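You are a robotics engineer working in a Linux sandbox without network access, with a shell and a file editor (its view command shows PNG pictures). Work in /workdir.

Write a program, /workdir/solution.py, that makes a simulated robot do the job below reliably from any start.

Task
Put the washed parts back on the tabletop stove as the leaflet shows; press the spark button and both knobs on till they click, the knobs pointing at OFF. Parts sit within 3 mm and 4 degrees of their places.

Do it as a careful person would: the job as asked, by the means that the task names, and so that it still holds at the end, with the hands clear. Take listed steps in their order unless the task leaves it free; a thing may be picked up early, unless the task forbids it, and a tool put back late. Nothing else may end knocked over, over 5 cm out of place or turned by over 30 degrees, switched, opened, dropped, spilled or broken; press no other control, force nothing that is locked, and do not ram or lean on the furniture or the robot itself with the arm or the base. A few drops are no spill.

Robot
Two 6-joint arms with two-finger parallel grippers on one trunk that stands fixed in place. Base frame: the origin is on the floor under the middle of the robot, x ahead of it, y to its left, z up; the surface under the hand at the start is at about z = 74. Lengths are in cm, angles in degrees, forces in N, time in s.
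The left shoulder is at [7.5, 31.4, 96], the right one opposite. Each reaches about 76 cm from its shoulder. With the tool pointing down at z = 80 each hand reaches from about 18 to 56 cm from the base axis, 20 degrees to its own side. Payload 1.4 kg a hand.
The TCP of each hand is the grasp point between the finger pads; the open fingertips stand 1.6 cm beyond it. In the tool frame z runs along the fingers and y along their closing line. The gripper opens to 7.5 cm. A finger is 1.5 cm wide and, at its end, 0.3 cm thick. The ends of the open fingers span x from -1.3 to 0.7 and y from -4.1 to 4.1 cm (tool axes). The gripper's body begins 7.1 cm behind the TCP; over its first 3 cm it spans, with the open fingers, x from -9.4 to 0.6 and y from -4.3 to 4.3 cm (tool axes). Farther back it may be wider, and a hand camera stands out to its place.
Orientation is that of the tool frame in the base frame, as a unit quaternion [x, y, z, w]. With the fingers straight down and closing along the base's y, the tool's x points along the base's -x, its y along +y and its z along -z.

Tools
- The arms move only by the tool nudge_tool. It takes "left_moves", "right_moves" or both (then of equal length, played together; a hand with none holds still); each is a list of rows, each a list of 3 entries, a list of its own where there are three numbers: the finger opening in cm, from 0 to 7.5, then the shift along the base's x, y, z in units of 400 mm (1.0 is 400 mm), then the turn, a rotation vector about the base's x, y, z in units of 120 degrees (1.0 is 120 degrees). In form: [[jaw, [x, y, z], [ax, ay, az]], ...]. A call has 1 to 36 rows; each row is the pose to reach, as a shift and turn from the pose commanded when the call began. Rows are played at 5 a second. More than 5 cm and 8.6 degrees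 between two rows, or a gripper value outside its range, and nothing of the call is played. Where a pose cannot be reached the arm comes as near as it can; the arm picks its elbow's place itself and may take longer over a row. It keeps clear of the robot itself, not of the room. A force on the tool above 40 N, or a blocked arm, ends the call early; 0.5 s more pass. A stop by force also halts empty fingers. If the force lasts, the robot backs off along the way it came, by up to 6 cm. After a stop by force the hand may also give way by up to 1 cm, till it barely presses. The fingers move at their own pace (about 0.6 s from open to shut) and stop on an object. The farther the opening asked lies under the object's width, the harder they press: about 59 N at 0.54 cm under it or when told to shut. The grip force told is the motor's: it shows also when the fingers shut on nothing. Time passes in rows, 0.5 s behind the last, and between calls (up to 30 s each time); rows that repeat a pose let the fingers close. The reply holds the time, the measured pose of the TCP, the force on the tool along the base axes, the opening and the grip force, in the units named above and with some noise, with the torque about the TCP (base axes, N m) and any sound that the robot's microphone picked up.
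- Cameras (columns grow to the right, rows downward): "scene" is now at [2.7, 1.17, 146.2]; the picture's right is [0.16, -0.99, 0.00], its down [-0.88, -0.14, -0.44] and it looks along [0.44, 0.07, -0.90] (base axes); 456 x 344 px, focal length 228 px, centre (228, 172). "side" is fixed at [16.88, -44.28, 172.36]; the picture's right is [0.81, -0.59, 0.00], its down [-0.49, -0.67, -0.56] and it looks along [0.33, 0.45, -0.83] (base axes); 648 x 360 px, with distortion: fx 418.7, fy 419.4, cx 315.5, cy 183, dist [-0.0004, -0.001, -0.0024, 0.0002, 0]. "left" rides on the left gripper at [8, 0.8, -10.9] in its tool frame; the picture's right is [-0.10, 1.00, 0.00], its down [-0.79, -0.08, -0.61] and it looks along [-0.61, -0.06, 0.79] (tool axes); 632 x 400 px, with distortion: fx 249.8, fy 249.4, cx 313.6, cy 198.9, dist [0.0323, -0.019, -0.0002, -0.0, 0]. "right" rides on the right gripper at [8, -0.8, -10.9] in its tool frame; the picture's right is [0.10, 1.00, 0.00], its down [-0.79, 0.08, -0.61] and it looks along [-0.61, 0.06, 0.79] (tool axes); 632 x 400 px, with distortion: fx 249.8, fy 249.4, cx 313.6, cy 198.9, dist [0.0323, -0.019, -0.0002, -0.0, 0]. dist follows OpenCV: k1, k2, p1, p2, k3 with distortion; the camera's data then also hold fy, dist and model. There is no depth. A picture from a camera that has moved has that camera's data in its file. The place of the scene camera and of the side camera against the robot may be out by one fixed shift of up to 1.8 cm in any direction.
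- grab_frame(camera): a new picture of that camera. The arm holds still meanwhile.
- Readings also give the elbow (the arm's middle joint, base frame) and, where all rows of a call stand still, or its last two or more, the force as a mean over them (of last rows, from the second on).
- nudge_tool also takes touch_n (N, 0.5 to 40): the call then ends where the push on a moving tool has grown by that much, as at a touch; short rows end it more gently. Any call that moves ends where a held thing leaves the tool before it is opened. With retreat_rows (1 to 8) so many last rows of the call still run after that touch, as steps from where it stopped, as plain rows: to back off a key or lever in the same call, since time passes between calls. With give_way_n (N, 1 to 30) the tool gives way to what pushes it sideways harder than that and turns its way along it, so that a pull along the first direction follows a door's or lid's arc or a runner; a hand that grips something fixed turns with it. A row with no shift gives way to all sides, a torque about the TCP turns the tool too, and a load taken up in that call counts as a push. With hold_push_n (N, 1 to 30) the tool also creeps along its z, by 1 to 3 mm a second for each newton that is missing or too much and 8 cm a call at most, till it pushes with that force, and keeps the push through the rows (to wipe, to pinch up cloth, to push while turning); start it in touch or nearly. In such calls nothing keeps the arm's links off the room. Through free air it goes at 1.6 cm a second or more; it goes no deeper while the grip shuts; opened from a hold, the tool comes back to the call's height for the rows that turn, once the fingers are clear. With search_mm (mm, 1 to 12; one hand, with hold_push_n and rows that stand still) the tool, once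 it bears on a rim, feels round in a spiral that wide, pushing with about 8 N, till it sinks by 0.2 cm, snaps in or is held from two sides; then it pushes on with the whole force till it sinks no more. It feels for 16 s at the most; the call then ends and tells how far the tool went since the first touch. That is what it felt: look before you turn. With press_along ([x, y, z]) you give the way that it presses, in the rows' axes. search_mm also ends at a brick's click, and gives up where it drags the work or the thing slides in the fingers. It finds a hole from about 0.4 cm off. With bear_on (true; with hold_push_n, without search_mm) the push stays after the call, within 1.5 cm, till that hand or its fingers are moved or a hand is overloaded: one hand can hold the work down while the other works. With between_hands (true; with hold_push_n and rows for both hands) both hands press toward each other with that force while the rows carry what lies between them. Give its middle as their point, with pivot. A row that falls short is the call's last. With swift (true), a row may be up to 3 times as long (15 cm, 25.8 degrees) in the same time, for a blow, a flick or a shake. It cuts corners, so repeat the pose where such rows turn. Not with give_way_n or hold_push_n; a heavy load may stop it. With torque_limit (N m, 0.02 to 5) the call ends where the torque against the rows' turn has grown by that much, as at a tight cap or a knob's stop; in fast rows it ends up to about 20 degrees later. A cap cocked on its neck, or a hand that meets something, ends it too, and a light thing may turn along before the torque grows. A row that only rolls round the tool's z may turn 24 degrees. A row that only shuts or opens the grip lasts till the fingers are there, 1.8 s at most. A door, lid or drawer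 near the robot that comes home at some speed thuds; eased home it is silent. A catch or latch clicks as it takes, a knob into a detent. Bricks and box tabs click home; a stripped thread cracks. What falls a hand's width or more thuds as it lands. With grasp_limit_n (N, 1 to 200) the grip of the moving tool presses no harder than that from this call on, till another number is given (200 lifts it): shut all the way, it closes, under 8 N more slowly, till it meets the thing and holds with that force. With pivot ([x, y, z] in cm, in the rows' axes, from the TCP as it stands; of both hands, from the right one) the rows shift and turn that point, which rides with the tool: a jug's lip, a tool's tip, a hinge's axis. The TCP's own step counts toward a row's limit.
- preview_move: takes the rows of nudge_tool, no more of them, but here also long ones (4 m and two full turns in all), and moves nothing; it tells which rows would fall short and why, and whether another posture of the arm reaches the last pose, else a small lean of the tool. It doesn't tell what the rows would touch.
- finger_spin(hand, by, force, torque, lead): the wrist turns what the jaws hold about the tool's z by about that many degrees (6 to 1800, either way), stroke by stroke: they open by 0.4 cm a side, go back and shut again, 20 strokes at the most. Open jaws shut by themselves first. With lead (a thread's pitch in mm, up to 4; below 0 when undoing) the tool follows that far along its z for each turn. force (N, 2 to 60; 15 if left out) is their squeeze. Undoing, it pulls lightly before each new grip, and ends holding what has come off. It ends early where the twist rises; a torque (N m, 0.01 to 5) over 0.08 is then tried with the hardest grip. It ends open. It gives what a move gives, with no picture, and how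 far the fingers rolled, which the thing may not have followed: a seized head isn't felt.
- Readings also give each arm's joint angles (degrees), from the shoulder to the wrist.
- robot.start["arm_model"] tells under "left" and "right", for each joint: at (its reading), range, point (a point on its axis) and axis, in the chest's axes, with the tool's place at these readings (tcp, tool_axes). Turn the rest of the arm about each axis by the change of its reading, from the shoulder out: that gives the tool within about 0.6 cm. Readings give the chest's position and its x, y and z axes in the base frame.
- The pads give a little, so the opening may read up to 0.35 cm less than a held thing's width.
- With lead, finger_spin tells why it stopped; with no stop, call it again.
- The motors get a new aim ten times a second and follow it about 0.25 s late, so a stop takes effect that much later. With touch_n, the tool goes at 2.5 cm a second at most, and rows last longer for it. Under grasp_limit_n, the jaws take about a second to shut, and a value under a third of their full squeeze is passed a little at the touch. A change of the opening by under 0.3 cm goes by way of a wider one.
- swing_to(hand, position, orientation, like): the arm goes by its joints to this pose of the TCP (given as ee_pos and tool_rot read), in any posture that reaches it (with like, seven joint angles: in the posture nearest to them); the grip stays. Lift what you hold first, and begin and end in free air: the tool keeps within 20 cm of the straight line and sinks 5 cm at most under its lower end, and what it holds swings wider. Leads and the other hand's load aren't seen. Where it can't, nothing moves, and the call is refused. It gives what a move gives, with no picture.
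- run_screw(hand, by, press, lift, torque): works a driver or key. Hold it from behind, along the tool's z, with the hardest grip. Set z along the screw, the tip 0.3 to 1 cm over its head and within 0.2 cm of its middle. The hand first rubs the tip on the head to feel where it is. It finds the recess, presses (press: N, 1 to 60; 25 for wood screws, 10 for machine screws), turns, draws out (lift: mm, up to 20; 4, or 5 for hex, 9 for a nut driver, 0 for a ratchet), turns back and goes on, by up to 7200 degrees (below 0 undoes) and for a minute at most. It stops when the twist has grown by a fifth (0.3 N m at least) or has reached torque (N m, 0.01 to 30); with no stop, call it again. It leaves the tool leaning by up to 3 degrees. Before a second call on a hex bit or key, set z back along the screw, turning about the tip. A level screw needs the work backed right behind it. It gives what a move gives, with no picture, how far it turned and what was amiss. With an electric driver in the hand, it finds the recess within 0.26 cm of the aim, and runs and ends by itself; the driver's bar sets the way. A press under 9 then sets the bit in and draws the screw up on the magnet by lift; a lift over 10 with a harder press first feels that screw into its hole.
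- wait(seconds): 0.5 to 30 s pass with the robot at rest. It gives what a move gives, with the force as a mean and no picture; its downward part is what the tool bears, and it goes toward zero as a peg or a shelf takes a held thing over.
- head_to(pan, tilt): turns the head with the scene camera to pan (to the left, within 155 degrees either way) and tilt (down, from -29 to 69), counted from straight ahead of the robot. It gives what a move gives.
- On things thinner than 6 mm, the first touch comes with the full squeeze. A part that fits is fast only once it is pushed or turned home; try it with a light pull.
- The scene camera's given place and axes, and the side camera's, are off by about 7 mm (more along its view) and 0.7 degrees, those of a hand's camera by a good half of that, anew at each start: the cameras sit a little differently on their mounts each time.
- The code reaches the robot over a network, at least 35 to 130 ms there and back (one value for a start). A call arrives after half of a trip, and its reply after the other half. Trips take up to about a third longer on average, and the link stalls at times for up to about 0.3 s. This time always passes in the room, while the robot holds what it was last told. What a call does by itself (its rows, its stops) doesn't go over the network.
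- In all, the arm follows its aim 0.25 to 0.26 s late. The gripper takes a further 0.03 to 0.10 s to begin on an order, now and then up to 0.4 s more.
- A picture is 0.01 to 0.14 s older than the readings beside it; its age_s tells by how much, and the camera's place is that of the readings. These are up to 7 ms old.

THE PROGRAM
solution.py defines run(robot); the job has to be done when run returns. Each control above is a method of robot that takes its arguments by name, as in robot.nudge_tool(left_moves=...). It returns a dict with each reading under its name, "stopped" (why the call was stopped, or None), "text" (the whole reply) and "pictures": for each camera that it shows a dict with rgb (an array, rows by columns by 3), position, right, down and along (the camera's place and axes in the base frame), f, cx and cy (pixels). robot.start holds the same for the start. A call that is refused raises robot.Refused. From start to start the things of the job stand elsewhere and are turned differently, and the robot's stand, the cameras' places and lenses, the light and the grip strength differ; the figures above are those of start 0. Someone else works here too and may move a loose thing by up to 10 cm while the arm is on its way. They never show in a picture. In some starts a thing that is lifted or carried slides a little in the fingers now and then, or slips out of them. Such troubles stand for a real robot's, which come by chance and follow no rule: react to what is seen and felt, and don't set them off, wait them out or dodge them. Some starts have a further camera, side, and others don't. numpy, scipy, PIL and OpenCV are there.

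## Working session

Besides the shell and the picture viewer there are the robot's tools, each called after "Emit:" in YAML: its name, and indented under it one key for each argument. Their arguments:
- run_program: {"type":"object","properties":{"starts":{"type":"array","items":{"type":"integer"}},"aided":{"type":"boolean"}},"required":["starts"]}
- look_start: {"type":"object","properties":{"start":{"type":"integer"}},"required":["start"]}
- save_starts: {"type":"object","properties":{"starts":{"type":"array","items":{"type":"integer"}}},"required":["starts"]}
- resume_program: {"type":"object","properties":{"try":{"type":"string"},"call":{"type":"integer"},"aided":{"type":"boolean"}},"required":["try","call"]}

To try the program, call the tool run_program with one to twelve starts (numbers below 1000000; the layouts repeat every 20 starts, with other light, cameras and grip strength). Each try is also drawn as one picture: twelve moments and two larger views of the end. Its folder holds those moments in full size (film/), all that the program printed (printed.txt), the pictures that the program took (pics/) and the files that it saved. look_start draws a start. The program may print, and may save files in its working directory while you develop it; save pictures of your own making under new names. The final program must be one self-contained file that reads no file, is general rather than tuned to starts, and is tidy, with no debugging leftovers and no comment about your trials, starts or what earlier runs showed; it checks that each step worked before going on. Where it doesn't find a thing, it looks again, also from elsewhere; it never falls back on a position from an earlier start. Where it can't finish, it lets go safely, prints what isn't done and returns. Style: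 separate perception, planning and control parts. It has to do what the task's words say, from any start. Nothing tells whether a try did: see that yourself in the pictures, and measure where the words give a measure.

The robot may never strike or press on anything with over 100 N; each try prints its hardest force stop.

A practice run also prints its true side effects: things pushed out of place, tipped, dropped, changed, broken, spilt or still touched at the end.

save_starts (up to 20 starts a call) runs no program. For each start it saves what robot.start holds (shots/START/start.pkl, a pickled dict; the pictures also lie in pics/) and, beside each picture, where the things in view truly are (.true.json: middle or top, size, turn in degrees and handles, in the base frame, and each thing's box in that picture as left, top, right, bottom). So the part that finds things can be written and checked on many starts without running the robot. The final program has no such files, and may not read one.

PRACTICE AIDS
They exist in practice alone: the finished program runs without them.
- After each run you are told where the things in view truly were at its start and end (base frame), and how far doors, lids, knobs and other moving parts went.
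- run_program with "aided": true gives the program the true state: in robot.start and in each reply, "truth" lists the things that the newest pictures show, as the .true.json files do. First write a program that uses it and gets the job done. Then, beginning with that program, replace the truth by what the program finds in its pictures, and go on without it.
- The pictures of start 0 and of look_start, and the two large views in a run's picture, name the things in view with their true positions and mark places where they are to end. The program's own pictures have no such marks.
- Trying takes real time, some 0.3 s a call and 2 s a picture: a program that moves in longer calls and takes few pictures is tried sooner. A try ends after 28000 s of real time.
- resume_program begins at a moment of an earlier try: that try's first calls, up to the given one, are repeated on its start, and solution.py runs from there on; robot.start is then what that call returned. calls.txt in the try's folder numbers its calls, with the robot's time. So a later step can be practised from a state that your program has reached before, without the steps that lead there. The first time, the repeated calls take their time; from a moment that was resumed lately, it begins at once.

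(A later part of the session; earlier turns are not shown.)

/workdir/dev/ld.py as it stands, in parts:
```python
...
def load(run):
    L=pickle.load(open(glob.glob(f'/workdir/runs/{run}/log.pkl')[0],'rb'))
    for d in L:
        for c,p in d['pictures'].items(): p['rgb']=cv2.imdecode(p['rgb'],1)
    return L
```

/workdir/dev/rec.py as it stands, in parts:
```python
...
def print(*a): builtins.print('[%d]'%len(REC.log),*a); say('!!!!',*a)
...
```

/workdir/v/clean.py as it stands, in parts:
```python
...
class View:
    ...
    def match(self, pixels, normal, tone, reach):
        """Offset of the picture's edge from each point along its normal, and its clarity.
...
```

View /workdir/v/a.png

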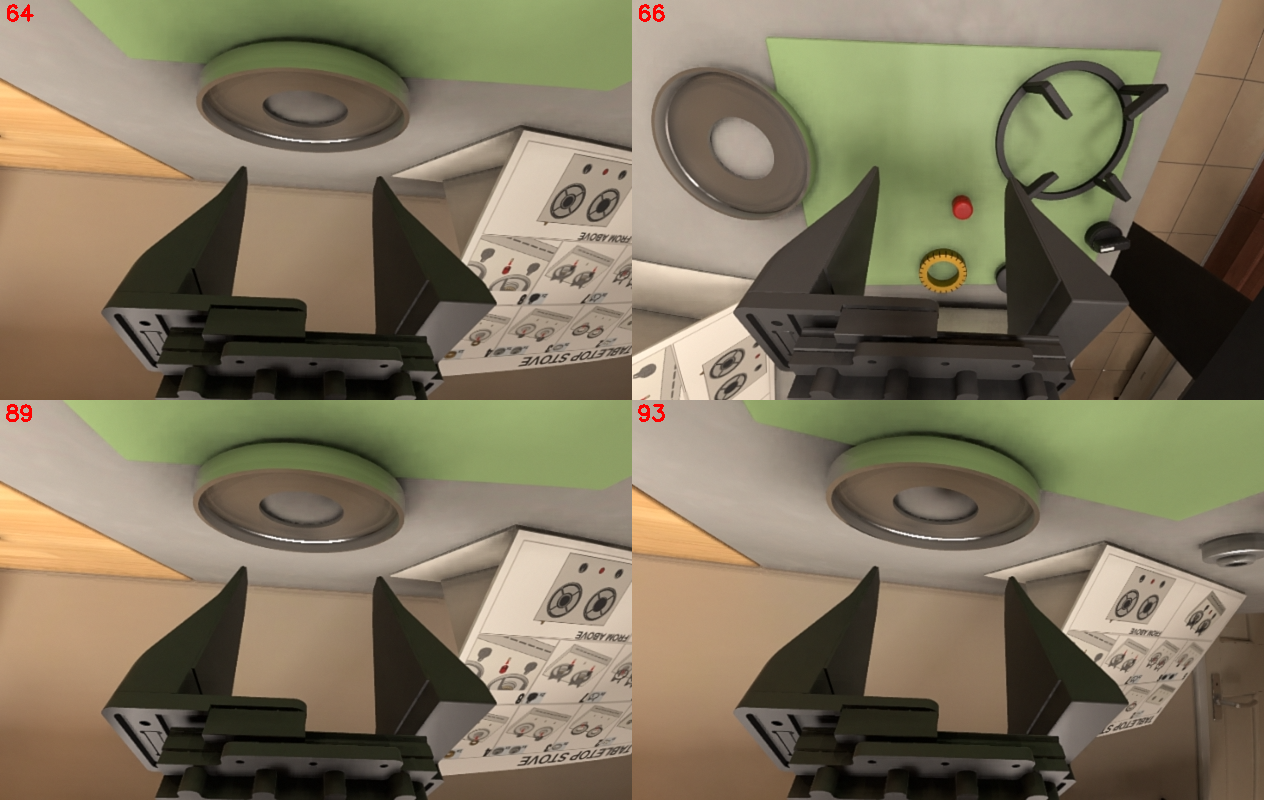

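```bash
cd /workdir && grep -n "!!!!\|== right pan" runs/013_start37/dev.txt; awk '/== right pan support/{f=1} f' runs/013_start37/dev.txt | head -90 | cut -c1-175; cat /tmp/p0a.txt /tmp/p0b.txt
```

```text
290:== right pan support right cost 1.0 lean 15 from [ 34.3 -34.2  74.6] direct
347:!!!! the right pan support does not go home; trying again
348:!!!! the pan support cannot be put down as it is held; trying again
355:== right pan support right cost 0.9 lean 15 from [ 41.2 -19.   74.6] direct
503:!!!! All parts are in their places.
== right pan support right cost 1.0 lean 15 from [ 34.3 -34.2  74.6] direct
   pic 272 t569 r loc 0.98/261 [-0.1  0.0  0.0 |-0.02  0.01 -0.01] 
     trk n support 0.96,0.96/1263 [ 0.2  0.4 -0.0 | 0.20  0.22 -0.04] at 34.51 -34.01 74.58 l0.2 y37.1 TRUE [34.6, -33.3] y82.0 t0 z74.6 
   pic 274 t572 r loc 0.99/157 [-0.0 -0.0 -0.0 |-0.01  0.00 -0.00] 
     trk n support 0.96,0.96/1340 [-0.1 -0.0  0.0 | 0.03  0.01  0.04] at 34.54 -34.00 74.61 l0.2 y37.1 TRUE [34.6, -33.3] y82.0 t0 z74.6 
   call 275 right {'touch_n': 10} F [0.7, 0.6, 0.3] w 2.4 stopped: None heard None
   pic 276 t576 r loc 0.99/172 [-0.0 -0.0  0.1 |-0.01  0.00 -0.02] 
     trk n support 0.95,0.95/1295 [ 0.0  0.0 -0.1 |-0.03 -0.08 -0.00] at 34.51 -34.08 74.61 l0.2 y37.0 TRUE [34.6, -33.3] y82.0 t0 z74.6 
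   jaws 0.0 -> 0.57
   pic 279 t580 r loc 0.99/238 [-0.0  0.0 -0.0 |-0.02 -0.01 -0.01] 
     trk n support 0.96,0.96/1160 [ 0.1 -0.3 -0.0 |-0.05  0.09  0.11] at 34.09 -33.93 76.96 l0.8 y-142.8 TRUE [34.2, -33.2] y83.0 t1 z76.9 
   pic 282 t588 r loc 0.83/2656 [-0.1  0.0 -0.1 | 0.02 -0.08 -0.07] 
     trk n support 0.93,0.93/1160 [-0.1  0.1  0.0 |-0.01 -0.01 -0.00] at 49.03 2.32 86.21 l1.0 y-135.5 TRUE [48.9, 3.2] y90.0 t1 z86.1 
   pic 284 t592 r loc 0.82/2393 [-0.0 -0.0 -0.1 | 0.01 -0.07  0.00] 
     trk n support 0.92,0.92/1160 [ 0.0 -0.0  0.0 | 0.00  0.00  0.00] at 48.95 2.48 82.34 l0.7 y-135.4 TRUE [48.8, 3.3] y90.0 t1 z82.2 
   call 289 right {'touch_n': 8} F [-2.2, -1.7, -1.3] w 0.57 stopped: stopped in row 6 (right hand): the force on the tool changed by as much as  heard None
   pic 290 t599 r loc 0.70/2545 [ 0.1 -0.1 -0.0 |-0.02  0.02  0.03] 
     trk n support 0.93,0.93/1155 [ 1.4 -0.9  0.1 | 0.06  0.12  0.15] at 49.31 3.00 81.75 l2.3 y-135.3 TRUE [49.1, 3.8] y90.0 t3 z81.3 
     misfit 0.37 0.85 2.3
   call 291 right {'hold_push_n': 5, 'press_along': [0, 0, -1]} F [-0.9, -1.8, 2.6] w 0.57 stopped: None heard None
   pic 292 t604 r loc 0.72/2551 [ 0.1 -0.1 -0.0 | 0.05  0.01  0.01] 
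     trk n support 0.93,0.93/1155 [ 0.2 -0.3 -0.0 | 0.02  0.01  0.02] at 49.33 3.06 81.73 l2.5 y-135.3 TRUE [49.1, 3.8] y90.0 t3 z81.3 
     misfit 0.44 0.83 2.5
   pic 294 t608 r loc 0.73/2548 [-0.1 -0.0 -0.0 |-0.03 -0.05 -0.03] 
     trk n support 0.91,0.91/1150 [ 0.0 -0.0 -0.0 | 0.00  0.00 -0.00] at 49.17 2.95 82.14 l0.2 y-135.7 TRUE [49.1, 3.8] y90.0 t0 z82.1 
   pic 296 t612 r loc 0.70/2516 [-0.0 -0.0  0.0 |-0.01  0.01  0.00] 
     trk n support 0.93,0.93/1150 [-0.0 -0.0 -0.0 | 0.00 -0.00  0.00] at 49.24 2.99 82.30 l0.1 y-135.7 TRUE [49.1, 3.8] y90.0 t0 z82.3 
   call 301 right {'touch_n': 8} F [-1.0, -2.0, 4.8] w 0.58 stopped: None heard None
   pic 302 t619 r loc 0.72/2592 [ 0.2  0.0 -0.1 | 0.02  0.01  0.08] 
     trk n support 0.87,0.87/1113 [ 2.7 -1.6  0.2 | 0.13  0.24  0.28] at 49.21 2.99 81.55 l2.9 y-135.5 TRUE [49.0, 3.7] y90.0 t4 z81.0 
     misfit 0.16 0.65 2.9
   call 303 right {'hold_push_n': 5, 'press_along': [0, 0, -1]} F [-0.4, -1.2, 4.0] w 0.57 stopped: None heard None
   pic 304 t622 r loc 0.73/2569 [-0.0 -0.0  0.0 | 0.01 -0.00 -0.01] 
     trk n support 0.86,0.86/1119 [ 0.5 -0.3  0.0 | 0.01  0.02  0.02] at 49.23 3.00 81.58 l3.5 y-135.5 TRUE [49.0, 3.7] y90.0 t4 z81.0 
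     misfit 0.15 0.68 3.5
   pic 306 t626 r loc 0.76/2460 [-0.1 -0.0  0.1 |-0.00 -0.00 -0.08] 
     trk n support 0.92,0.92/1123 [-0.3 -0.4 -0.2 | 0.04 -0.05  0.01] at 49.38 2.56 82.21 l1.5 y-135.4 TRUE [49.2, 3.4] y90.0 t1 z82.0 
   pic 308 t630 r loc 0.74/2476 [-0.0 -0.0  0.0 |-0.01  0.02  0.01] 
     trk n support 0.87,0.87/1116 [-0.2 -0.1 -0.0 | 0.01 -0.01 -0.01] at 49.19 2.60 82.37 l0.9 y-135.4 TRUE [49.0, 3.5] y90.0 t1 z82.2 
   call 313 right {'touch_n': 8} F [-1.6, -0.8, -2.4] w 0.57 stopped: stopped in row 4 (right hand): the force on the tool changed by as much as  heard None
   pic 314 t637 r loc 0.76/2397 [ 0.0  0.0  0.1 |-0.05  0.04  0.02] 
     trk n support 0.89,0.89/1121 [ 0.0 -0.2 -0.0 | 0.00 -0.01  0.01] at 48.97 2.46 82.06 l0.2 y-135.5 TRUE [48.8, 3.3] y90.0 t0 z82.0 
     misfit 0.03 1.16 0.2
   call 315 right {'hold_push_n': 5, 'press_along': [0, 0, -1]} F [-1.0, 0.3, 3.6] w 0.57 stopped: None heard None
   pic 316 t640 r loc 0.76/2393 [ 0.0 -0.0  0.0 | 0.00  0.02  0.03] 
     trk n support 0.90,0.90/1121 [-0.0 -0.0  0.0 | 0.00 -0.00 -0.00] at 48.94 2.48 82.05 l0.2 y-135.3 TRUE [48.8, 3.3] y90.0 t0 z82.0 
     misfit 0.05 1.15 0.2
   pic 318 t644 r loc 0.75/2438 [-0.0 -0.0 -0.1 | 0.04 -0.02 -0.02] 
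     trk n support 0.91,0.91/1118 [-0.1  0.1 -0.0 | 0.00  0.00 -0.01] at 49.24 2.75 82.33 l0.2 y-135.3 TRUE [49.1, 3.6] y90.0 t0 z82.3 
   call 322 right {'touch_n': 8} F [-1.1, -0.3, -1.9] w 0.57 stopped: stopped in row 3 (right hand): the force on the tool changed by as much as  heard None
   pic 323 t650 r loc 0.74/2335 [-0.1  0.1  0.0 |-0.06 -0.01 -0.04] 
     trk n support 0.92,0.92/1122 [-0.1 -0.1 -0.0 |-0.00 -0.01  0.00] at 48.79 2.53 82.05 l0.7 y-135.4 TRUE [48.7, 3.4] y90.0 t1 z81.9 
     misfit 0.37 1.15 0.7
   call 324 right {'hold_push_n': 8, 'press_along': [0, 0, -1], 'search_mm': 6} F [1.5, 3.8, 6.6] w 0.57 stopped: None heard None
   pic 325 t670 r loc 0.70/2337 [ 0.4  0.1 -0.0 |-0.04  0.15  0.12] 
     trk n support 0.88,0.88/1120 [-0.0  0.3  0.0 |-0.02 -0.00 -0.00] at 49.13 2.49 82.33 l4.4 y-135.8 TRUE [49.0, 3.2] y90.0 t5 z81.7 
     misfit 0.17 1.43 4.4
!!!! the right pan support does not go home; trying again
!!!! the pan support cannot be put down as it is held; trying again
   pic 329 t678 r loc 1.00/224 [-0.1  0.0  0.0 |-0.05 -0.01 -0.06] 
     trk n support 0.94,0.94/1124 [-0.1  0.0  0.0 |-0.00 -0.01  0.00] at 41.14 -19.42 76.25 l2.5 y-135.5 TRUE [41.1, -18.6] y90.0 t2 z76.0 
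   call 330 right {'touch_n': 8} F [0.1, -1.0, 0.2] w 0.57 stopped: stopped in row 6 (right hand): the force on the tool changed by as much as  heard None
   jaws 2.37 -> 2.37
   pic 333 t686 r loc 0.98/277 [ 0.1 -0.1 -0.1 | 0.03  0.01  0.02] 
     trk n support 0.96,0.96/1235 [-0.1 -0.1  0.4 |-0.12 -0.55 -0.00] at 41.18 -19.01 74.60 l0.1 y-135.1 TRUE [41.2, -18.3] y90.0 t0 z74.6 
== right pan support right cost 0.9 lean 15 from [ 41.2 -19.   74.6] direct
   pic 335 t687 r loc 0.93/408 [-0.1 -0.0  0.1 |-0.03  0.00 -0.03] 
     trk n support 0.97,0.97/1291 [ 0.0  0.0 -0.1 | 0.00 -0.02 -0.02] at 41.18 -19.03 74.58 l0.1 y-135.1 TRUE [41.2, -18.3] y90.0 t0 z74.6 
   pic 337 t690 r loc 1.00/320 [ 0.0  0.0  0.0 |-0.01  0.00  0.02] 
     trk n support 0.97,0.97/1338 [ 0.0  0.0 -0.0 |-0.03 -0.04 -0.01] at 41.15 -19.08 74.57 l0.1 y-135.2 TRUE [41.2, -18.3] y90.0 t0 z74.6 
   call 338 right {'touch_n': 10} F [2.2, 0.2, -1.1] w 2.37 stopped: None heard None
   pic 339 t694 r loc 0.98/242 [-0.0 -0.0 -0.0 |-0.03  0.00 -0.00] 
     trk n support 0.97,0.97/1250 [-0.0 -0.0 -0.0 | 0.00 -0.00  0.04] at 41.15 -19.08 74.61 l0.1 y-135.2 TRUE [41.2, -18.3] y90.0 t0 z74.6 
   jaws 0.0 -> 0.59
   pic 342 t698 r loc 0.99/360 [-0.0  0.0 -0.0 |-0.02  0.00 -0.02] 
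     trk n support 0.95,0.95/1141 [-0.1  0.2 -0.1 |-0.06 -0.06 -0.04] at 40.71 -19.29 76.77 l1.1 y-135.3 TRUE [40.8, -18.5] y90.0 t1 z76.6 
   pic 344 t703 r loc 0.75/2698 [-0.1  0.1 -0.2 | 0.02 -0.08 -0.14] 
     trk n support 0.92,0.92/1145 [-0.1  0.1 -0.1 |-0.01 -0.00 -0.00] at 49.09 2.27 86.03 l0.9 y-136.0 TRUE [49.0, 3.1] y90.0 t1 z85.9 
   pic 346 t707 r loc 0.74/2495 [ 0.0 -0.0  0.1 |-0.04  0.01 -0.01] 
     trk n support 0.89,0.89/1141 [ 0.0 -0.0  0.0 | 0.00  0.00  0.00] at 49.01 2.43 82.34 l0.5 y-135.6 TRUE [48.9, 3.3] y90.0 t0 z82.3 
   call 349 right {'touch_n': 8} F [-0.7, -0.1, -1.9] w 0.59 stopped: stopped in row 4 (right hand): the force on the tool changed by as much as  heard None
   pic 350 t712 r loc 0.78/2490 [ 0.1 -0.1 -0.1 | 0.06  0.03  0.01] 
     trk n support 0.92,0.92/1141 [ 0.2  0.2  0.1 |-0.03  0.02 -0.01] at 48.97 2.59 81.84 l0.6 y-135.5 TRUE [48.9, 3.3] y90.0 t1 z81.8 
     misfit 0.18 0.94 0.6
   call 351 right {'hold_push_n': 5, 'press_along': [0, 0, -1]} F [1.0, 1.9, 5.5] w 0.59 stopped: None heard None
   pic 352 t717 r loc 0.77/2526 [ 0.1 -0.0 -0.0 | 0.01  0.02  0.04] 
     trk n support 0.92,0.92/1141 [ 0.0  0.1  0.0 |-0.01  0.01 -0.00] at 48.97 2.59 81.82 l0.7 y-135.5 TRUE [48.9, 3.3] y90.0 t1 z81.8 
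     misfit 0.19 0.92 0.7
   pic 354 t719 r loc 0.76/2471 [-0.0  0.0 -0.0 |-0.03 -0.03 -0.05] 
     trk n support 0.90,0.90/1141 [-0.1  0.0 -0.0 |-0.00 -0.00 -0.00] at 48.92 2.63 82.01 l1.1 y-135.4 TRUE [48.9, 3.4] y90.0 t1 z81.9 
layout 0 13
  Ldrip pan: l5/0.3 | Rdrip pan: r27/2.5 | Llarge head: l20/1.2 | Rsmall head: r33/5.1>(54,-15,75) r20/1.2 | Llarge flame: r9/2.4>(36,8,81) l0/0.0 | Rsmall flame: l15/0.7 | Llarge cap: l5/0.1 | Rsmall cap: r20/1.7 | Lpan support: l0/0.1 | Rpan support: r10/0.7 | Lstove knob: l0/3.4>(30,41,75) l0/0.5 | Rstove knob: r0/0.2 | spark button: r15/0.8 11.7s
layout 1 13
  Ldrip pan: l5/0.2 | Rdrip pan: r6/0.5 | Llarge head: l15/0.7 | Rsmall head: r25/1.8 | Llarge flame: r40/4.4>(33,13,81) l0/0.0 | Rsmall flame: l5/0.1 | Llarge cap: l0/0.1 | Rsmall cap: l20/1.2 | Lpan support: l0/0.1 | Rpan support: r11/1.0 | Lstove knob: l0/0.5 | Rstove knob: l0/0.1 | spark button: l10/0.3 12.6s
layout 2 13
  Ldrip pan: l5/0.2 | Rdrip pan: r5/0.1 | Llarge head: l20/1.2 | Rsmall head: r40/4.7 | Llarge flame: r0/2.5>(38,-2,81) l10/0.3 | Rsmall flame: l30/2.6 | Llarge cap: l10/0.4 | Rsmall cap: r15/0.7 | Lpan support: l0/0.1 | Rpan support: r5/0.2 | Lstove knob: l15/4.0>(32,27,75) l0/0.7 | Rstove knob: r0/0.2 | spark button: r5/0.1 14.8s
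layout 3 13
  Ldrip pan: l0/0.7 | Rdrip pan: r5/1.3 | Llarge head: l20/1.6 | Rsmall head: r50/5.5>(38,4,81) l10/0.3 | Llarge flame: l25/2.7 | Rsmall flame: l10/0.5 | Llarge cap: l5/0.1 | Rsmall cap: r30/3.4 | Lpan support: l0/0.2 | Rpan support: r20/1.9 | Lstove knob: l5/3.3>(31,46,75) l0/0.5 | Rstove knob: l0/0.4 | spark button: l20/1.4 13.2s
layout 10 13
  Ldrip pan: l5/1.3 | Rdrip pan: r45/5.7>(57,-33,75) r0/0.9 | Llarge head: l35/3.6 | Rsmall head: NONE | Llarge flame: r15/3.3>(43,3,81) l15/0.7 | Rsmall flame: l30/2.9 | Llarge cap: l15/1.0 | Rsmall cap: r30/2.6 | Lpan support: l5/0.3 | Rpan support: r20/1.3 | Lstove knob: l0/0.0 | Rstove knob: r5/0.2 | spark button: r20/1.2 8.0s
layout 11 13
  Ldrip pan: l0/0.0 | Rdrip pan: r5/0.4 | Llarge head: l10/0.3 | Rsmall head: r10/0.4 | Llarge flame: r5/2.3>(32,3,81) l0/0.0 | Rsmall flame: l15/0.7 | Llarge cap: l0/0.1 | Rsmall cap: r20/1.5 | Lpan support: l0/0.1 | Rpan support: r5/0.2 | Lstove knob: l5/3.5>(30,36,75) l0/0.4 | Rstove knob: l0/1.6 | spark button: r5/0.1 11.1s
layout 12 13
  Ldrip pan: l30/2.7 | Rdrip pan: r30/3.5 | Llarge head: l35/3.6 | Rsmall head: r40/4.6 | Llarge flame: r20/3.4>(42,4,81) l10/0.5 | Rsmall flame: l20/1.3 | Llarge cap: l15/0.7 | Rsmall cap: l25/1.8 | Lpan support: l5/0.2 | Rpan support: r26/2.9 | Lstove knob: l0/0.0 | Rstove knob: r20/2.5 | spark button: r15/2.6>(42,4,81) l5/0.1 14.7s
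layout 13 13
  Ldrip pan: l0/0.0 | Rdrip pan: r0/0.0 | Llarge head: l0/0.0 | Rsmall head: r15/0.7 | Llarge flame: r0/2.2>(28,-2,81) l0/0.0 | Rsmall flame: l15/0.6 | Llarge cap: l0/0.0 | Rsmall cap: r10/1.6 | Lpan support: l0/0.0 | Rpan support: r5/0.0 | Lstove knob: l10/0.8 | Rstove knob: NONE | spark button: r0/0.0 12.4s
layout 14 13
  Ldrip pan: l5/0.2 | Rdrip pan: r5/0.3 | Llarge head: l20/1.2 | Rsmall head: r34/4.9>(57,-20,75) r20/1.2 | Llarge flame: r5/2.6>(38,3,81) l5/0.1 | Rsmall flame: l25/1.8 | Llarge cap: l5/0.1 | Rsmall cap: r20/1.2 | Lpan support: l0/0.1 | Rpan support: r10/0.3 | Lstove knob: l0/1.2 | Rstove knob: r5/0.7 | spark button: r10/0.4 11.2s
```

```bash
cd /workdir && awk '/== right pan support/{f=1} f' runs/013_start37/dev.txt | sed -n 91,112p | cut -c1-175; awk '/== right drip pan/{f=1} /== left large burner head/{f=0} f' runs/013_start37/dev.txt | tail -8| cut -c1-175; python - <<'EOF'
import pickle,numpy as np
L=pickle.load(open('runs/013_start37/log.pkl','rb'))
for k in (290,314,350,360):
    for j in range(k,k+5):
        n=L[j].get('note')
        if n:
            print(j,'stove',n['stove'][:3,3].round(2),[ (a,T[:3,3].round(2)) for a,T,p in n['things'] if a=='drip pan'], (n['stove']@[3.97,-9.51,0,1]).round(2))
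            print([(t['name'],t['centre'],t['yaw']) for t in L[j]['truth'] if t['name'] in('drip pan',) or 'stove' in t['name'] and 'knob' not in t['name']]); break
EOF
cat /tmp/p0a.txt | tail -12; tail -10 /tmp/p0b.txt
```

```text
   pic 356 t723 r loc 0.78/2515 [-0.1 -0.0 -0.0 |-0.02 -0.03 -0.05] 
     trk n support 0.91,0.91/1141 [-0.1  0.0 -0.0 | 0.00 -0.00 -0.00] at 48.96 2.69 82.03 l0.9 y-135.4 TRUE [48.9, 3.5] y90.0 t1 z81.9 
   pic 358 t726 r loc 0.76/2520 [-0.0  0.0  0.0 |-0.00  0.02 -0.01] 
     trk n support 0.93,0.93/1141 [-0.0 -0.0  0.0 | 0.00  0.00 -0.00] at 49.17 2.88 82.31 l0.5 y-135.4 TRUE [49.1, 3.7] y90.0 t1 z82.2 
   call 363 right {'touch_n': 8} F [-2.1, -1.7, -1.2] w 0.59 stopped: stopped in row 6 (right hand): the force on the tool changed by as much as  heard None
   pic 364 t733 r loc 0.74/2567 [ 0.1 -0.0  0.0 |-0.00  0.06  0.04] 
     trk n support 0.93,0.93/1140 [ 0.2 -0.2 -0.0 | 0.01  0.02  0.03] at 49.54 3.19 81.86 l0.9 y-135.6 TRUE [49.4, 3.9] y90.0 t1 z81.8 
     misfit 0.36 0.96 0.9
   call 365 right {'hold_push_n': 5, 'press_along': [0, 0, -1]} F [2.3, 0.5, 4.7] w 0.59 stopped: None heard None
   pic 366 t737 r loc 0.73/2575 [ 0.0  0.0 -0.0 | 0.00 -0.00  0.03] 
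     trk n support 0.95,0.95/1140 [ 0.0 -0.0 -0.0 | 0.00  0.00  0.00] at 49.55 3.22 81.83 l1.1 y-135.6 TRUE [49.4, 3.9] y90.0 t1 z81.7 
     misfit 0.39 0.93 1.1
   pic 368 t741 r loc 0.82/2217 [-0.1 -0.0  0.2 | 0.02 -0.01  0.04] 
     trk n support 0.92,0.92/1140 [-0.0  0.0  0.0 | 0.00 -0.00 -0.00] at 48.81 2.37 82.08 l0.4 y-135.2 TRUE [48.7, 3.2] y90.0 t0 z82.0 
   pic 370 t744 r loc 0.82/2314 [-0.1  0.0  0.0 |-0.00 -0.01  0.02] 
     trk n support 0.91,0.91/1141 [ 0.0 -0.1 -0.0 | 0.00 -0.00  0.01] at 48.75 2.33 82.32 l0.6 y-135.1 TRUE [48.6, 3.1] y90.0 t0 z82.3 
   call 375 right {'touch_n': 8} F [-0.8, -1.0, -0.1] w 0.59 stopped: stopped in row 4 (right hand): the force on the tool changed by as much as  heard None
   pic 376 t751 r loc 0.83/2262 [-0.0 -0.0 -0.0 | 0.03  0.01  0.02] 
     trk n support 0.92,0.92/1141 [-0.1 -0.1 -0.1 | 0.01 -0.01 -0.00] at 48.82 2.35 81.98 l0.3 y-135.5 TRUE [48.7, 3.1] y90.0 t0 z82.0 
     misfit 0.15 1.08 0.3
   call 377 right {'hold_push_n': 5, 'press_along': [0, 0, -1]} F [1.4, 0.9, 2.2] w 0.59 stopped: None heard None
   pic 378 t756 r loc 0.83/2264 [-0.0 -0.0  0.0 |-0.00  0.01  0.01] 
   call 80 right {'touch_n': 8} F [0.3, 0.1, -0.4] w 0.3 stopped: None heard None
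   pic 81 t228 r loc 0.89/1075 [-0.0 -0.1 -0.0 |-0.04 -0.02 -0.04] 
     trk drip pan 0.78,0.78/1063 [-0.1 -0.1 -0.0 | 0.01  0.00  0.00] at 49.05 2.62 80.61 l0.2 y49.4 TRUE [48.9, 3.5] y75.0 t0 z80.6 
     misfit 0.10 0.01 0.2
   jaws 2.1 -> 2.09
   pic 84 t232 r loc 0.82/1500 [-0.1 -0.0 -0.1 | 0.05 -0.03 -0.02] 
     trk drip pan 0.78,0.78/937 [-0.1  0.0  0.0 |-0.08 -0.03 -0.04] at 49.05 2.64 80.56 l0.1 y49.5 TRUE [48.9, 3.5] y75.0 t0 z80.6 
     misfit 0.09 -0.04 0.1
290 stove [45.25 12.21 80.6 ] [('drip pan', array([49.23, 21.78, 80.6 ])), ('drip pan', array([49.05,  2.64, 80.56]))] [49.14  2.66 80.6   1.  ]
[('tabletop stove', [45.6, 13.0, 78.3], -90.0), ('drip pan', [48.9, 22.6, 81.3], -169.0), ('drip pan', [49.0, 3.6, 81.3], 75.0)]
314 stove [45.25 12.21 80.6 ] [('drip pan', array([49.23, 21.78, 80.6 ])), ('drip pan', array([49.05,  2.64, 80.56]))] [49.14  2.66 80.6   1.  ]
[('tabletop stove', [45.6, 13.0, 78.3], -90.0), ('drip pan', [48.9, 22.6, 81.3], -169.0), ('drip pan', [49.1, 3.6, 81.3], 75.0)]
350 stove [45.25 12.21 80.6 ] [('drip pan', array([49.23, 21.78, 80.6 ])), ('drip pan', array([49.05,  2.64, 80.56]))] [49.14  2.66 80.6   1.  ]
[('tabletop stove', [45.6, 13.0, 78.3], -90.0), ('drip pan', [48.9, 22.6, 81.3], -169.0), ('drip pan', [49.0, 3.4, 81.3], 75.0)]
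364 stove [45.25 12.21 80.6 ] [('drip pan', array([49.23, 21.78, 80.6 ])), ('drip pan', array([49.05,  2.64, 80.56]))] [49.14  2.66 80.6   1.  ]
[('tabletop stove', [45.6, 13.0, 78.3], -90.0), ('drip pan', [48.9, 22.6, 81.3], -169.0), ('drip pan', [49.0, 3.4, 81.3], 74.0)]
layout 0 13
  Ldrip pan: l5/0.3 | Rdrip pan: r27/2.5 | Llarge head: l20/1.2 | Rsmall head: r33/5.1>(54,-15,75) r20/1.2 | Llarge flame: r9/2.4>(36,8,81) l0/0.0 | Rsmall flame: l15/0.7 | Llarge cap: l5/0.1 | Rsmall cap: r20/1.7 | Lpan support: l0/0.1 | Rpan support: r10/0.7 | Lstove knob: l0/3.4>(30,41,75) l0/0.5 | Rstove knob: r0/0.2 | spark button: r15/0.8 11.7s
layout 1 13
  Ldrip pan: l5/0.2 | Rdrip pan: r6/0.5 | Llarge head: l15/0.7 | Rsmall head: r25/1.8 | Llarge flame: r40/4.4>(33,13,81) l0/0.0 | Rsmall flame: l5/0.1 | Llarge cap: l0/0.1 | Rsmall cap: l20/1.2 | Lpan support: l0/0.1 | Rpan support: r11/1.0 | Lstove knob: l0/0.5 | Rstove knob: l0/0.1 | spark button: l10/0.3 12.6s
layout 2 13
  Ldrip pan: l5/0.2 | Rdrip pan: r5/0.1 | Llarge head: l20/1.2 | Rsmall head: r40/4.7 | Llarge flame: r0/2.5>(38,-2,81) l10/0.3 | Rsmall flame: l30/2.6 | Llarge cap: l10/0.4 | Rsmall cap: r15/0.7 | Lpan support: l0/0.1 | Rpan support: r5/0.2 | Lstove knob: l15/4.0>(32,27,75) l0/0.7 | Rstove knob: r0/0.2 | spark button: r5/0.1 14.8s
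layout 3 13
  Ldrip pan: l0/0.7 | Rdrip pan: r5/1.3 | Llarge head: l20/1.6 | Rsmall head: r50/5.5>(38,4,81) l10/0.3 | Llarge flame: l25/2.7 | Rsmall flame: l10/0.5 | Llarge cap: l5/0.1 | Rsmall cap: r30/3.4 | Lpan support: l0/0.2 | Rpan support: r20/1.9 | Lstove knob: l5/3.3>(31,46,75) l0/0.5 | Rstove knob: l0/0.4 | spark button: l20/1.4 13.2s
layout 4 13
  Ldrip pan: l5/0.1 | Rdrip pan: r5/0.2 | Llarge head: l20/1.2 | Rsmall head: r15/0.9 | Llarge flame: r10/2.7>(35,7,81) l5/0.1 | Rsmall flame: l25/2.0 | Llarge cap: l5/0.1 | Rsmall cap: r10/0.3 | Lpan support: l0/0.1 | Rpan support: r0/0.1 | Lstove knob: l5/3.5>(32,30,75) l0/0.6 | Rstove knob: r0/0.2 | spark button: r0/0.0 8.7s
layout 5 13
  Ldrip pan: l0/0.9 | Rdrip pan: r25/1.9 | Llarge head: l30/2.6 | Rsmall head: r35/4.1 | Llarge flame: r15/3.2>(42,3,81) l15/0.7 | Rsmall flame: l30/2.7 | Llarge cap: l15/0.7 | Rsmall cap: r25/2.4 | Lpan support: l5/0.2 | Rpan support: r15/1.3 | Lstove knob: l0/0.2 | Rstove knob: r15/3.4>(42,3,81) l10/0.6 | spark button: r15/1.0 8.1s
layout 11 13
  Ldrip pan: l0/0.0 | Rdrip pan: r5/0.4 | Llarge head: l10/0.3 | Rsmall head: r10/0.4 | Llarge flame: r5/2.3>(32,3,81) l0/0.0 | Rsmall flame: l15/0.7 | Llarge cap: l0/0.1 | Rsmall cap: r20/1.5 | Lpan support: l0/0.1 | Rpan support: r5/0.2 | Lstove knob: l5/3.5>(30,36,75) l0/0.4 | Rstove knob: l0/1.6 | spark button: r5/0.1 11.1s
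layout 12 13
  Ldrip pan: l30/2.7 | Rdrip pan: r30/3.5 | Llarge head: l35/3.6 | Rsmall head: r40/4.6 | Llarge flame: r20/3.4>(42,4,81) l10/0.5 | Rsmall flame: l20/1.3 | Llarge cap: l15/0.7 | Rsmall cap: l25/1.8 | Lpan support: l5/0.2 | Rpan support: r26/2.9 | Lstove knob: l0/0.0 | Rstove knob: r20/2.5 | spark button: r15/2.6>(42,4,81) l5/0.1 14.7s
layout 13 13
  Ldrip pan: l0/0.0 | Rdrip pan: r0/0.0 | Llarge head: l0/0.0 | Rsmall head: r15/0.7 | Llarge flame: r0/2.2>(28,-2,81) l0/0.0 | Rsmall flame: l15/0.6 | Llarge cap: l0/0.0 | Rsmall cap: r10/1.6 | Lpan support: l0/0.0 | Rpan support: r5/0.0 | Lstove knob: l10/0.8 | Rstove knob: NONE | spark button: r0/0.0 12.4s
layout 14 13
  Ldrip pan: l5/0.2 | Rdrip pan: r5/0.3 | Llarge head: l20/1.2 | Rsmall head: r34/4.9>(57,-20,75) r20/1.2 | Llarge flame: r5/2.6>(38,3,81) l5/0.1 | Rsmall flame: l25/1.8 | Llarge cap: l5/0.1 | Rsmall cap: r20/1.2 | Lpan support: l0/0.1 | Rpan support: r10/0.3 | Lstove knob: l0/1.2 | Rstove knob: r5/0.7 | spark button: r10/0.4 11.2s
layout 15 13
  Ldrip pan: l5/0.2 | Rdrip pan: r5/0.2 | Llarge head: l20/1.2 | Rsmall head: r40/4.6 | Llarge flame: r5/2.3>(38,3,81) l5/0.1 | Rsmall flame: l25/1.8 | Llarge cap: l5/0.1 | Rsmall cap: r20/1.2 | Lpan support: l0/0.1 | Rpan support: r10/0.5 | Lstove knob: l5/3.4>(31,36,75) l0/0.4 | Rstove knob: r18/1.6 | spark button: r10/0.4 9.9s
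```

```bash
cd /workdir && cat dev/calls.py; python dev/calls.py 013_start37 283 314; awk '/== right pan support/{f=1} f' runs/013_start37/dev.txt | sed -n 113,135p | cut -c1-175
```

```text
"""show calls: run k0 k1"""
exec(open('/workdir/dev/ba.py').read())
L=pickle.load(open(f'/workdir/runs/{sys.argv[1]}/log.pkl','rb'))
for k in range(int(sys.argv[2]),int(sys.argv[3])+1):
    d=L[k]
    if d['tag']!='nudge_tool': print(k,d['tag']); continue
    h='left' if 'left_moves' in d['kw'] else 'right'; rows=d['kw'][h+'_moves']
    T=pose(Rotation.from_quat(d[h+'_tool_rot']).as_matrix(),d[h+'_ee_pos'])
    print(k,h,'t%.1f'%d['t'],len(rows),'rows last',np.round(np.array(rows[-1][1])*40,1),np.round(np.array(rows[-1][2])*120,0),'pos',d[h+'_ee_pos'],'J',np.round(d[h+'_joint angles']),'w',d[h+'_grip_width'],'F',d[h+'_wrist_force'],d['stopped'])
    if os.environ.get('TXT'): print('     ',d['text'][:int(os.environ['TXT'])])
283 right t592.0 4 rows last [-0.1  0.2 -3.8] [ 0. -0.  0.] pos [45.43, 0.13, 87.51] J [38. 52.  0. 52. 62. 90. -7.] w 0.57 F [2.5, 1.6, -2.1] None
284 grab_frame
285 right t594.8 1 rows last [ 0.   0.1 -0.1] [ 0. -0.  0.] pos [45.43, 0.25, 87.46] J [38. 52.  0. 52. 61. 90. -7.] w 0.57 F [-1.8, -0.4, -2.0] None
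286 right t595.5 1 rows last [0. 0. 0.] [ 0. -0. -0.] pos [45.48, 0.27, 87.28] J [38. 52.  0. 54. 60. 90. -7.] w 0.57 F [-2.3, -1.9, -2.4] None
287 right t596.3 1 rows last [0.  0.  0.1] [-0. -0. -0.] pos [45.51, 0.29, 87.33] J [38. 52.  0. 54. 60. 90. -7.] w 0.57 F [-0.9, -0.5, -2.2] None
288 right t597.1 1 rows last [0.  0.  0.1] [-0.  0. -0.] pos [45.6, 0.43, 87.59] J [38. 52.  0. 53. 60. 90. -7.] w 0.57 F [-1.5, -0.3, -1.7] None
289 right t599.1 6 rows last [-0.   0.  -1.7] [-0.  0. -0.] pos [45.66, 0.46, 86.61] J [38. 52.  0. 55. 58. 90. -7.] w 0.57 F [-2.2, -1.7, -1.3] stopped in row 6 (right hand): the force on the tool changed by as much as was asked; the commanded pose now lies on the row's line, as far along as the tool got
290 grab_frame
291 right t603.9 6 rows last [0. 0. 0.] [0. 0. 0.] pos [45.66, 0.51, 86.57] J [38. 52.  0. 54. 58. 90. -7.] w 0.57 F [-0.9, -1.8, 2.6] None
292 grab_frame
293 right t608.1 2 rows last [0.  0.  1.1] [-2.  1. -0.] pos [45.59, 0.59, 87.25] J [39. 56.  0. 45. 66. 91. -6.] w 0.57 F [-2.2, -1.5, -2.9] None
294 grab_frame
295 right t611.9 1 rows last [0.1 0.  0.2] [ 0. -0.  0.] pos [45.69, 0.63, 87.43] J [39. 57.  0. 44. 67. 91. -6.] w 0.57 F [-3.0, -2.8, -2.6] None
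296 grab_frame
297 right t615.0 1 rows last [ 0.  -0.  -0.1] [0. 0. 0.] pos [45.74, 0.58, 87.35] J [38. 57.  0. 44. 67. 91. -6.] w 0.57 F [0.6, 0.3, -2.1] None
298 right t615.7 1 rows last [ 0.  -0.1  0. ] [ 0. -0.  0.] pos [45.74, 0.58, 87.35] J [38. 57.  0. 44. 67. 91. -6.] w 0.57 F [-1.4, -0.1, -2.0] None
299 right t616.5 1 rows last [ 0. -0.  0.] [ 0. -0.  0.] pos [45.75, 0.51, 87.33] J [38. 57.  0. 44. 67. 91. -7.] w 0.57 F [-0.2, 0.8, -1.7] None
300 right t617.3 1 rows last [ 0. -0.  0.] [ 0. -0.  0.] pos [45.78, 0.46, 87.35] J [38. 56.  0. 44. 67. 91. -7.] w 0.57 F [0.3, -0.3, -2.3] None
301 right t619.0 6 rows last [ 0.   0.  -1.5] [ 0. -0.  0.] pos [45.6, 0.32, 86.35] J [38. 56.  0. 47. 64. 91. -7.] w 0.58 F [-1.0, -2.0, 4.8] None
302 grab_frame
303 right t622.4 6 rows last [0. 0. 0.] [0. 0. 0.] pos [45.6, 0.32, 86.36] J [38. 56.  0. 47. 64. 91. -7.] w 0.57 F [-0.4, -1.2, 4.0] None
304 grab_frame
305 right t625.8 2 rows last [-0.2 -0.3  1.3] [-3.  1. -0.] pos [45.7, 0.21, 87.29] J [39. 60.  0. 38. 72. 93. -7.] w 0.57 F [-1.3, -0.8, -2.9] None
306 grab_frame
307 right t630.0 1 rows last [-0.2  0.   0.2] [0. 1. 0.] pos [45.61, 0.16, 87.47] J [39. 61.  0. 36. 74. 93. -7.] w 0.57 F [-2.7, -1.9, -2.9] None
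308 grab_frame
309 right t633.6 1 rows last [-0.1 -0.1 -0.1] [ 0.  0. -0.] pos [45.53, 0.14, 87.37] J [39. 62.  0. 35. 74. 92. -7.] w 0.57 F [-1.2, -0.6, -2.6] None
310 right t634.4 1 rows last [-0.  -0.1  0.1] [ 0.  0. -0.] pos [45.52, 0.09, 87.32] J [39. 61.  0. 35. 74. 92. -7.] w 0.57 F [1.3, 1.5, -1.3] None
311 right t635.2 1 rows last [-0.  -0.   0.1] [ 0.  0. -0.] pos [45.5, 0.03, 87.26] J [38. 61.  0. 37. 73. 92. -7.] w 0.57 F [1.3, 1.8, -1.7] None
312 right t636.0 1 rows last [-0.   0.   0.1] [-0. -0.  0.] pos [45.58, -0.01, 87.42] J [38. 61.  0. 36. 74. 92. -7.] w 0.57 F [-2.0, -1.7, -2.9] None
313 right t637.3 6 rows last [-0.1  0.  -1.5] [-0.  0.  0.] pos [45.5, -0.03, 87.17] J [38. 61.  0. 37. 74. 92. -7.] w 0.57 F [-1.6, -0.8, -2.4] stopped in row 4 (right hand): the force on the tool changed by as much as was asked; the commanded pose now lies on the row's line, as far along as the tool got
314 grab_frame
     trk n support 0.93,0.93/1141 [-0.0  0.0 -0.0 |-0.00 -0.00 -0.00] at 48.82 2.35 81.98 l0.3 y-135.5 TRUE [48.7, 3.1] y90.0 t0 z82.0 
     misfit 0.15 1.08 0.3
   pic 380 t759 r loc 0.82/2439 [-0.1  0.0 -0.0 |-0.02 -0.05 -0.03] 
     trk n support 0.90,0.90/1142 [-0.0 -0.0  0.0 |-0.01 -0.01  0.00] at 48.88 2.41 82.14 l0.8 y-135.5 TRUE [48.8, 3.2] y90.0 t1 z82.0 
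   pic 382 t763 r loc 0.83/2432 [-0.0 -0.0 -0.0 | 0.02 -0.01  0.01] 
     trk n support 0.93,0.93/1141 [ 0.0 -0.0 -0.0 | 0.01  0.01  0.00] at 49.09 2.56 82.32 l0.6 y-135.5 TRUE [49.0, 3.4] y90.0 t1 z82.2 
   call 387 right {'touch_n': 8} F [-0.2, 0.6, -1.9] w 0.59 stopped: None heard None
   pic 388 t771 r loc 0.83/2509 [-0.0  0.0  0.0 |-0.02  0.02 -0.01] 
     trk n support 0.93,0.93/947 [-0.1  0.0  0.0 |-0.01 -0.01  0.00] at 49.06 2.67 80.97 l0.1 y-135.4 TRUE [48.9, 3.5] y90.0 t0 z80.9 
     misfit 0.08 0.07 0.1
   jaws 2.37 -> 2.36
   pic 391 t776 r loc 0.78/3081 [ 0.0 -0.1 -0.1 | 0.05 -0.01  0.05] 
     trk n support 0.91,0.91/1166 [-0.2 -0.0  0.0 |-0.08  0.00  0.02] at 49.06 2.67 80.92 l0.2 y-135.4 TRUE [48.9, 3.5] y90.0 t0 z80.9 
     misfit 0.08 0.02 0.2
== left stove knob left cost 0.3 lean 0 from [34.4 42.2 74.6] direct
   pic 395 t786 l loc 1.00/455 [-0.1  0.0  0.1 | 0.02  0.02 -0.02] 
     trk tove knob 0.88,0.88/312 [-0.1 -0.0 -0.3 |-0.02 -0.00 -0.06] at 34.35 42.22 74.59 l0.1 y-38.9 TRUE [33.9, 42.9] y-129.0 t0 z74.6 
   pic 397 t790 l loc 1.00/199 [ 0.0 -0.0  0.1 | 0.03  0.01 -0.03] 
     trk tove knob 0.85,0.85/340 [-0.1  0.1 -0.7 | 0.05 -0.02 -0.00] at 34.40 42.19 74.59 l0.2 y-39.6 TRUE [33.9, 42.9] y-129.0 t0 z74.6 
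   call 398 left {'touch_n': 10} F [-1.2, 0.0, -0.1] w 2.98 stopped: None heard None
   pic 399 t792 l loc 1.00/109 [ 0.0 -0.0  0.0 | 0.00  0.00 -0.01] 
     trk tove knob 0.81,0.81/329 [-0.0  0.2 -0.2 |-0.01 -0.02 -0.07] at 34.39 42.17 74.51 l0.3 y-39.8 TRUE [33.9, 42.9] y-129.0 t0 z74.6 
   jaws 0.0 -> 1.09
```

```bash
cd /workdir && cat > dev/st.py <<'EOF'
import sys,re,glob,collections
rows=collections.defaultdict(list)
for pre in sys.argv[1:]:
  for f in sorted(glob.glob(f'runs/{pre}_*/dev.txt')):
    cur=None;n={}
    for l in open(f):
        m=re.match(r'== (.*?) (left|right) cost.*(direct|\])\s*$',l)
        if m: cur=m.group(1) if m.group(3)=='direct' else None
        elif cur and "{'touch_n': 8}" in l: n[cur]=n.get(cur,0)+1
    for k,v in n.items(): rows[k].append(v)
for k,v in rows.items(): print('%-26s'%k,' '.join(map(str,v)))
EOF
python dev/st.py 010 011 013; tail -8 /tmp/p0a.txt; tail -8 /tmp/p0b.txt
```

```text
left drip pan              1 1 1 1 1 1 1 1 1 1 1 1 1 1 1 1 1 1 1 1 1 1
right drip pan             1 1 1 1 1 1 1 1 1 1 1 1 1 1 1 1 1 1 1 1 1
left large burner head     1 1 1 1 1 1 1 1 1 1 1 1 1 1 1 1 1 1 1 1 1
right small burner head    8 1 1 1 1 2 1 1 5 1 1 1 1 1 1 1 1 1 1 1
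left large flame ring      1 1 1 1 1 1 1 1 1 1 1 1 1 1 1 1 1 1
right small flame ring     1 1 1 1 1 4 1 1 1 1 1 1 1 1 1 1 1 1
left large burner cap      1 1 1 1 1 1 3 1 1 1 1 1 1 1 1 1 1 1
right small burner cap     4 5 1 1 2 1 1 1 1 1 1 1 1 1 1 1 1
left pan support           1 1 1 1 1 6 1 4 1 1 1 1 1 4 1 1 1
right pan support          1 1 1 1 2 3 2 1 1 1 1 1 4 1 9 1 1
left stove knob            1 1 1 1 1 1 1 1 1 1 1 1 1 1 1
right stove knob           1 1 1 1 1 1 1 1 1 1 2 1 1 1 1
spark button               1 1 1 1 2 1 1 1 1 1 1 1 1 1 1
layout 4 13
  Ldrip pan: l5/0.1 | Rdrip pan: r5/0.2 | Llarge head: l20/1.2 | Rsmall head: r15/0.9 | Llarge flame: r10/2.7>(35,7,81) l5/0.1 | Rsmall flame: l25/2.0 | Llarge cap: l5/0.1 | Rsmall cap: r10/0.3 | Lpan support: l0/0.1 | Rpan support: r0/0.1 | Lstove knob: l5/3.5>(32,30,75) l0/0.6 | Rstove knob: r0/0.2 | spark button: r0/0.0 8.7s
layout 5 13
  Ldrip pan: l0/0.9 | Rdrip pan: r25/1.9 | Llarge head: l30/2.6 | Rsmall head: r35/4.1 | Llarge flame: r15/3.2>(42,3,81) l15/0.7 | Rsmall flame: l30/2.7 | Llarge cap: l15/0.7 | Rsmall cap: r25/2.4 | Lpan support: l5/0.2 | Rpan support: r15/1.3 | Lstove knob: l0/0.2 | Rstove knob: r15/3.4>(42,3,81) l10/0.6 | spark button: r15/1.0 8.1s
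layout 6 13
  Ldrip pan: l5/0.3 | Rdrip pan: r10/0.6 | Llarge head: l20/1.2 | Rsmall head: r25/1.8 | Llarge flame: r15/2.9>(38,8,81) l5/0.1 | Rsmall flame: l15/1.0 | Llarge cap: l5/0.1 | Rsmall cap: r48/6.8 | Lpan support: l0/0.1 | Rpan support: r15/0.9 | Lstove knob: l0/0.7 | Rstove knob: r5/0.4 | spark button: r20/1.2 14.2s
layout 7 13
  Ldrip pan: l0/0.0 | Rdrip pan: r4/0.7 | Llarge head: l10/0.3 | Rsmall head: r15/0.8 | Llarge flame: r5/2.3>(32,3,81) l0/0.0 | Rsmall flame: l15/0.6 | Llarge cap: l0/0.0 | Rsmall cap: r15/1.0 | Lpan support: l0/0.1 | Rpan support: r5/0.2 | Lstove knob: l5/3.3>(30,36,75) l0/0.4 | Rstove knob: r5/0.4 | spark button: r5/0.1 13.4s
layout 14 13
  Ldrip pan: l5/0.2 | Rdrip pan: r5/0.3 | Llarge head: l20/1.2 | Rsmall head: r34/4.9>(57,-20,75) r20/1.2 | Llarge flame: r5/2.6>(38,3,81) l5/0.1 | Rsmall flame: l25/1.8 | Llarge cap: l5/0.1 | Rsmall cap: r20/1.2 | Lpan support: l0/0.1 | Rpan support: r10/0.3 | Lstove knob: l0/1.2 | Rstove knob: r5/0.7 | spark button: r10/0.4 11.2s
layout 15 13
  Ldrip pan: l5/0.2 | Rdrip pan: r5/0.2 | Llarge head: l20/1.2 | Rsmall head: r40/4.6 | Llarge flame: r5/2.3>(38,3,81) l5/0.1 | Rsmall flame: l25/1.8 | Llarge cap: l5/0.1 | Rsmall cap: r20/1.2 | Lpan support: l0/0.1 | Rpan support: r10/0.5 | Lstove knob: l5/3.4>(31,36,75) l0/0.4 | Rstove knob: r18/1.6 | spark button: r10/0.4 9.9s
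layout 16 13
  Ldrip pan: l0/0.9 | Rdrip pan: r15/1.0 | Llarge head: l30/2.6 | Rsmall head: r30/2.9 | Llarge flame: r50/9.1>(43,3,81) l15/0.7 | Rsmall flame: l30/2.9 | Llarge cap: l15/0.8 | Rsmall cap: r30/2.6 | Lpan support: l5/0.2 | Rpan support: r20/1.3 | Lstove knob: l0/0.0 | Rstove knob: r20/1.9 | spark button: r20/1.2 11.8s
layout 17 13
  Ldrip pan: l5/0.4 | Rdrip pan: r18/1.6 | Llarge head: l20/1.2 | Rsmall head: r48/5.6>(38,-2,81) l15/0.7 | Llarge flame: r15/2.6>(38,8,81) l5/0.1 | Rsmall flame: l15/1.0 | Llarge cap: l5/0.1 | Rsmall cap: l20/1.2 | Lpan support: l0/0.1 | Rpan support: r15/1.0 | Lstove knob: l0/0.3 | Rstove knob: l5/0.6 | spark button: r20/1.2 15.7s
```

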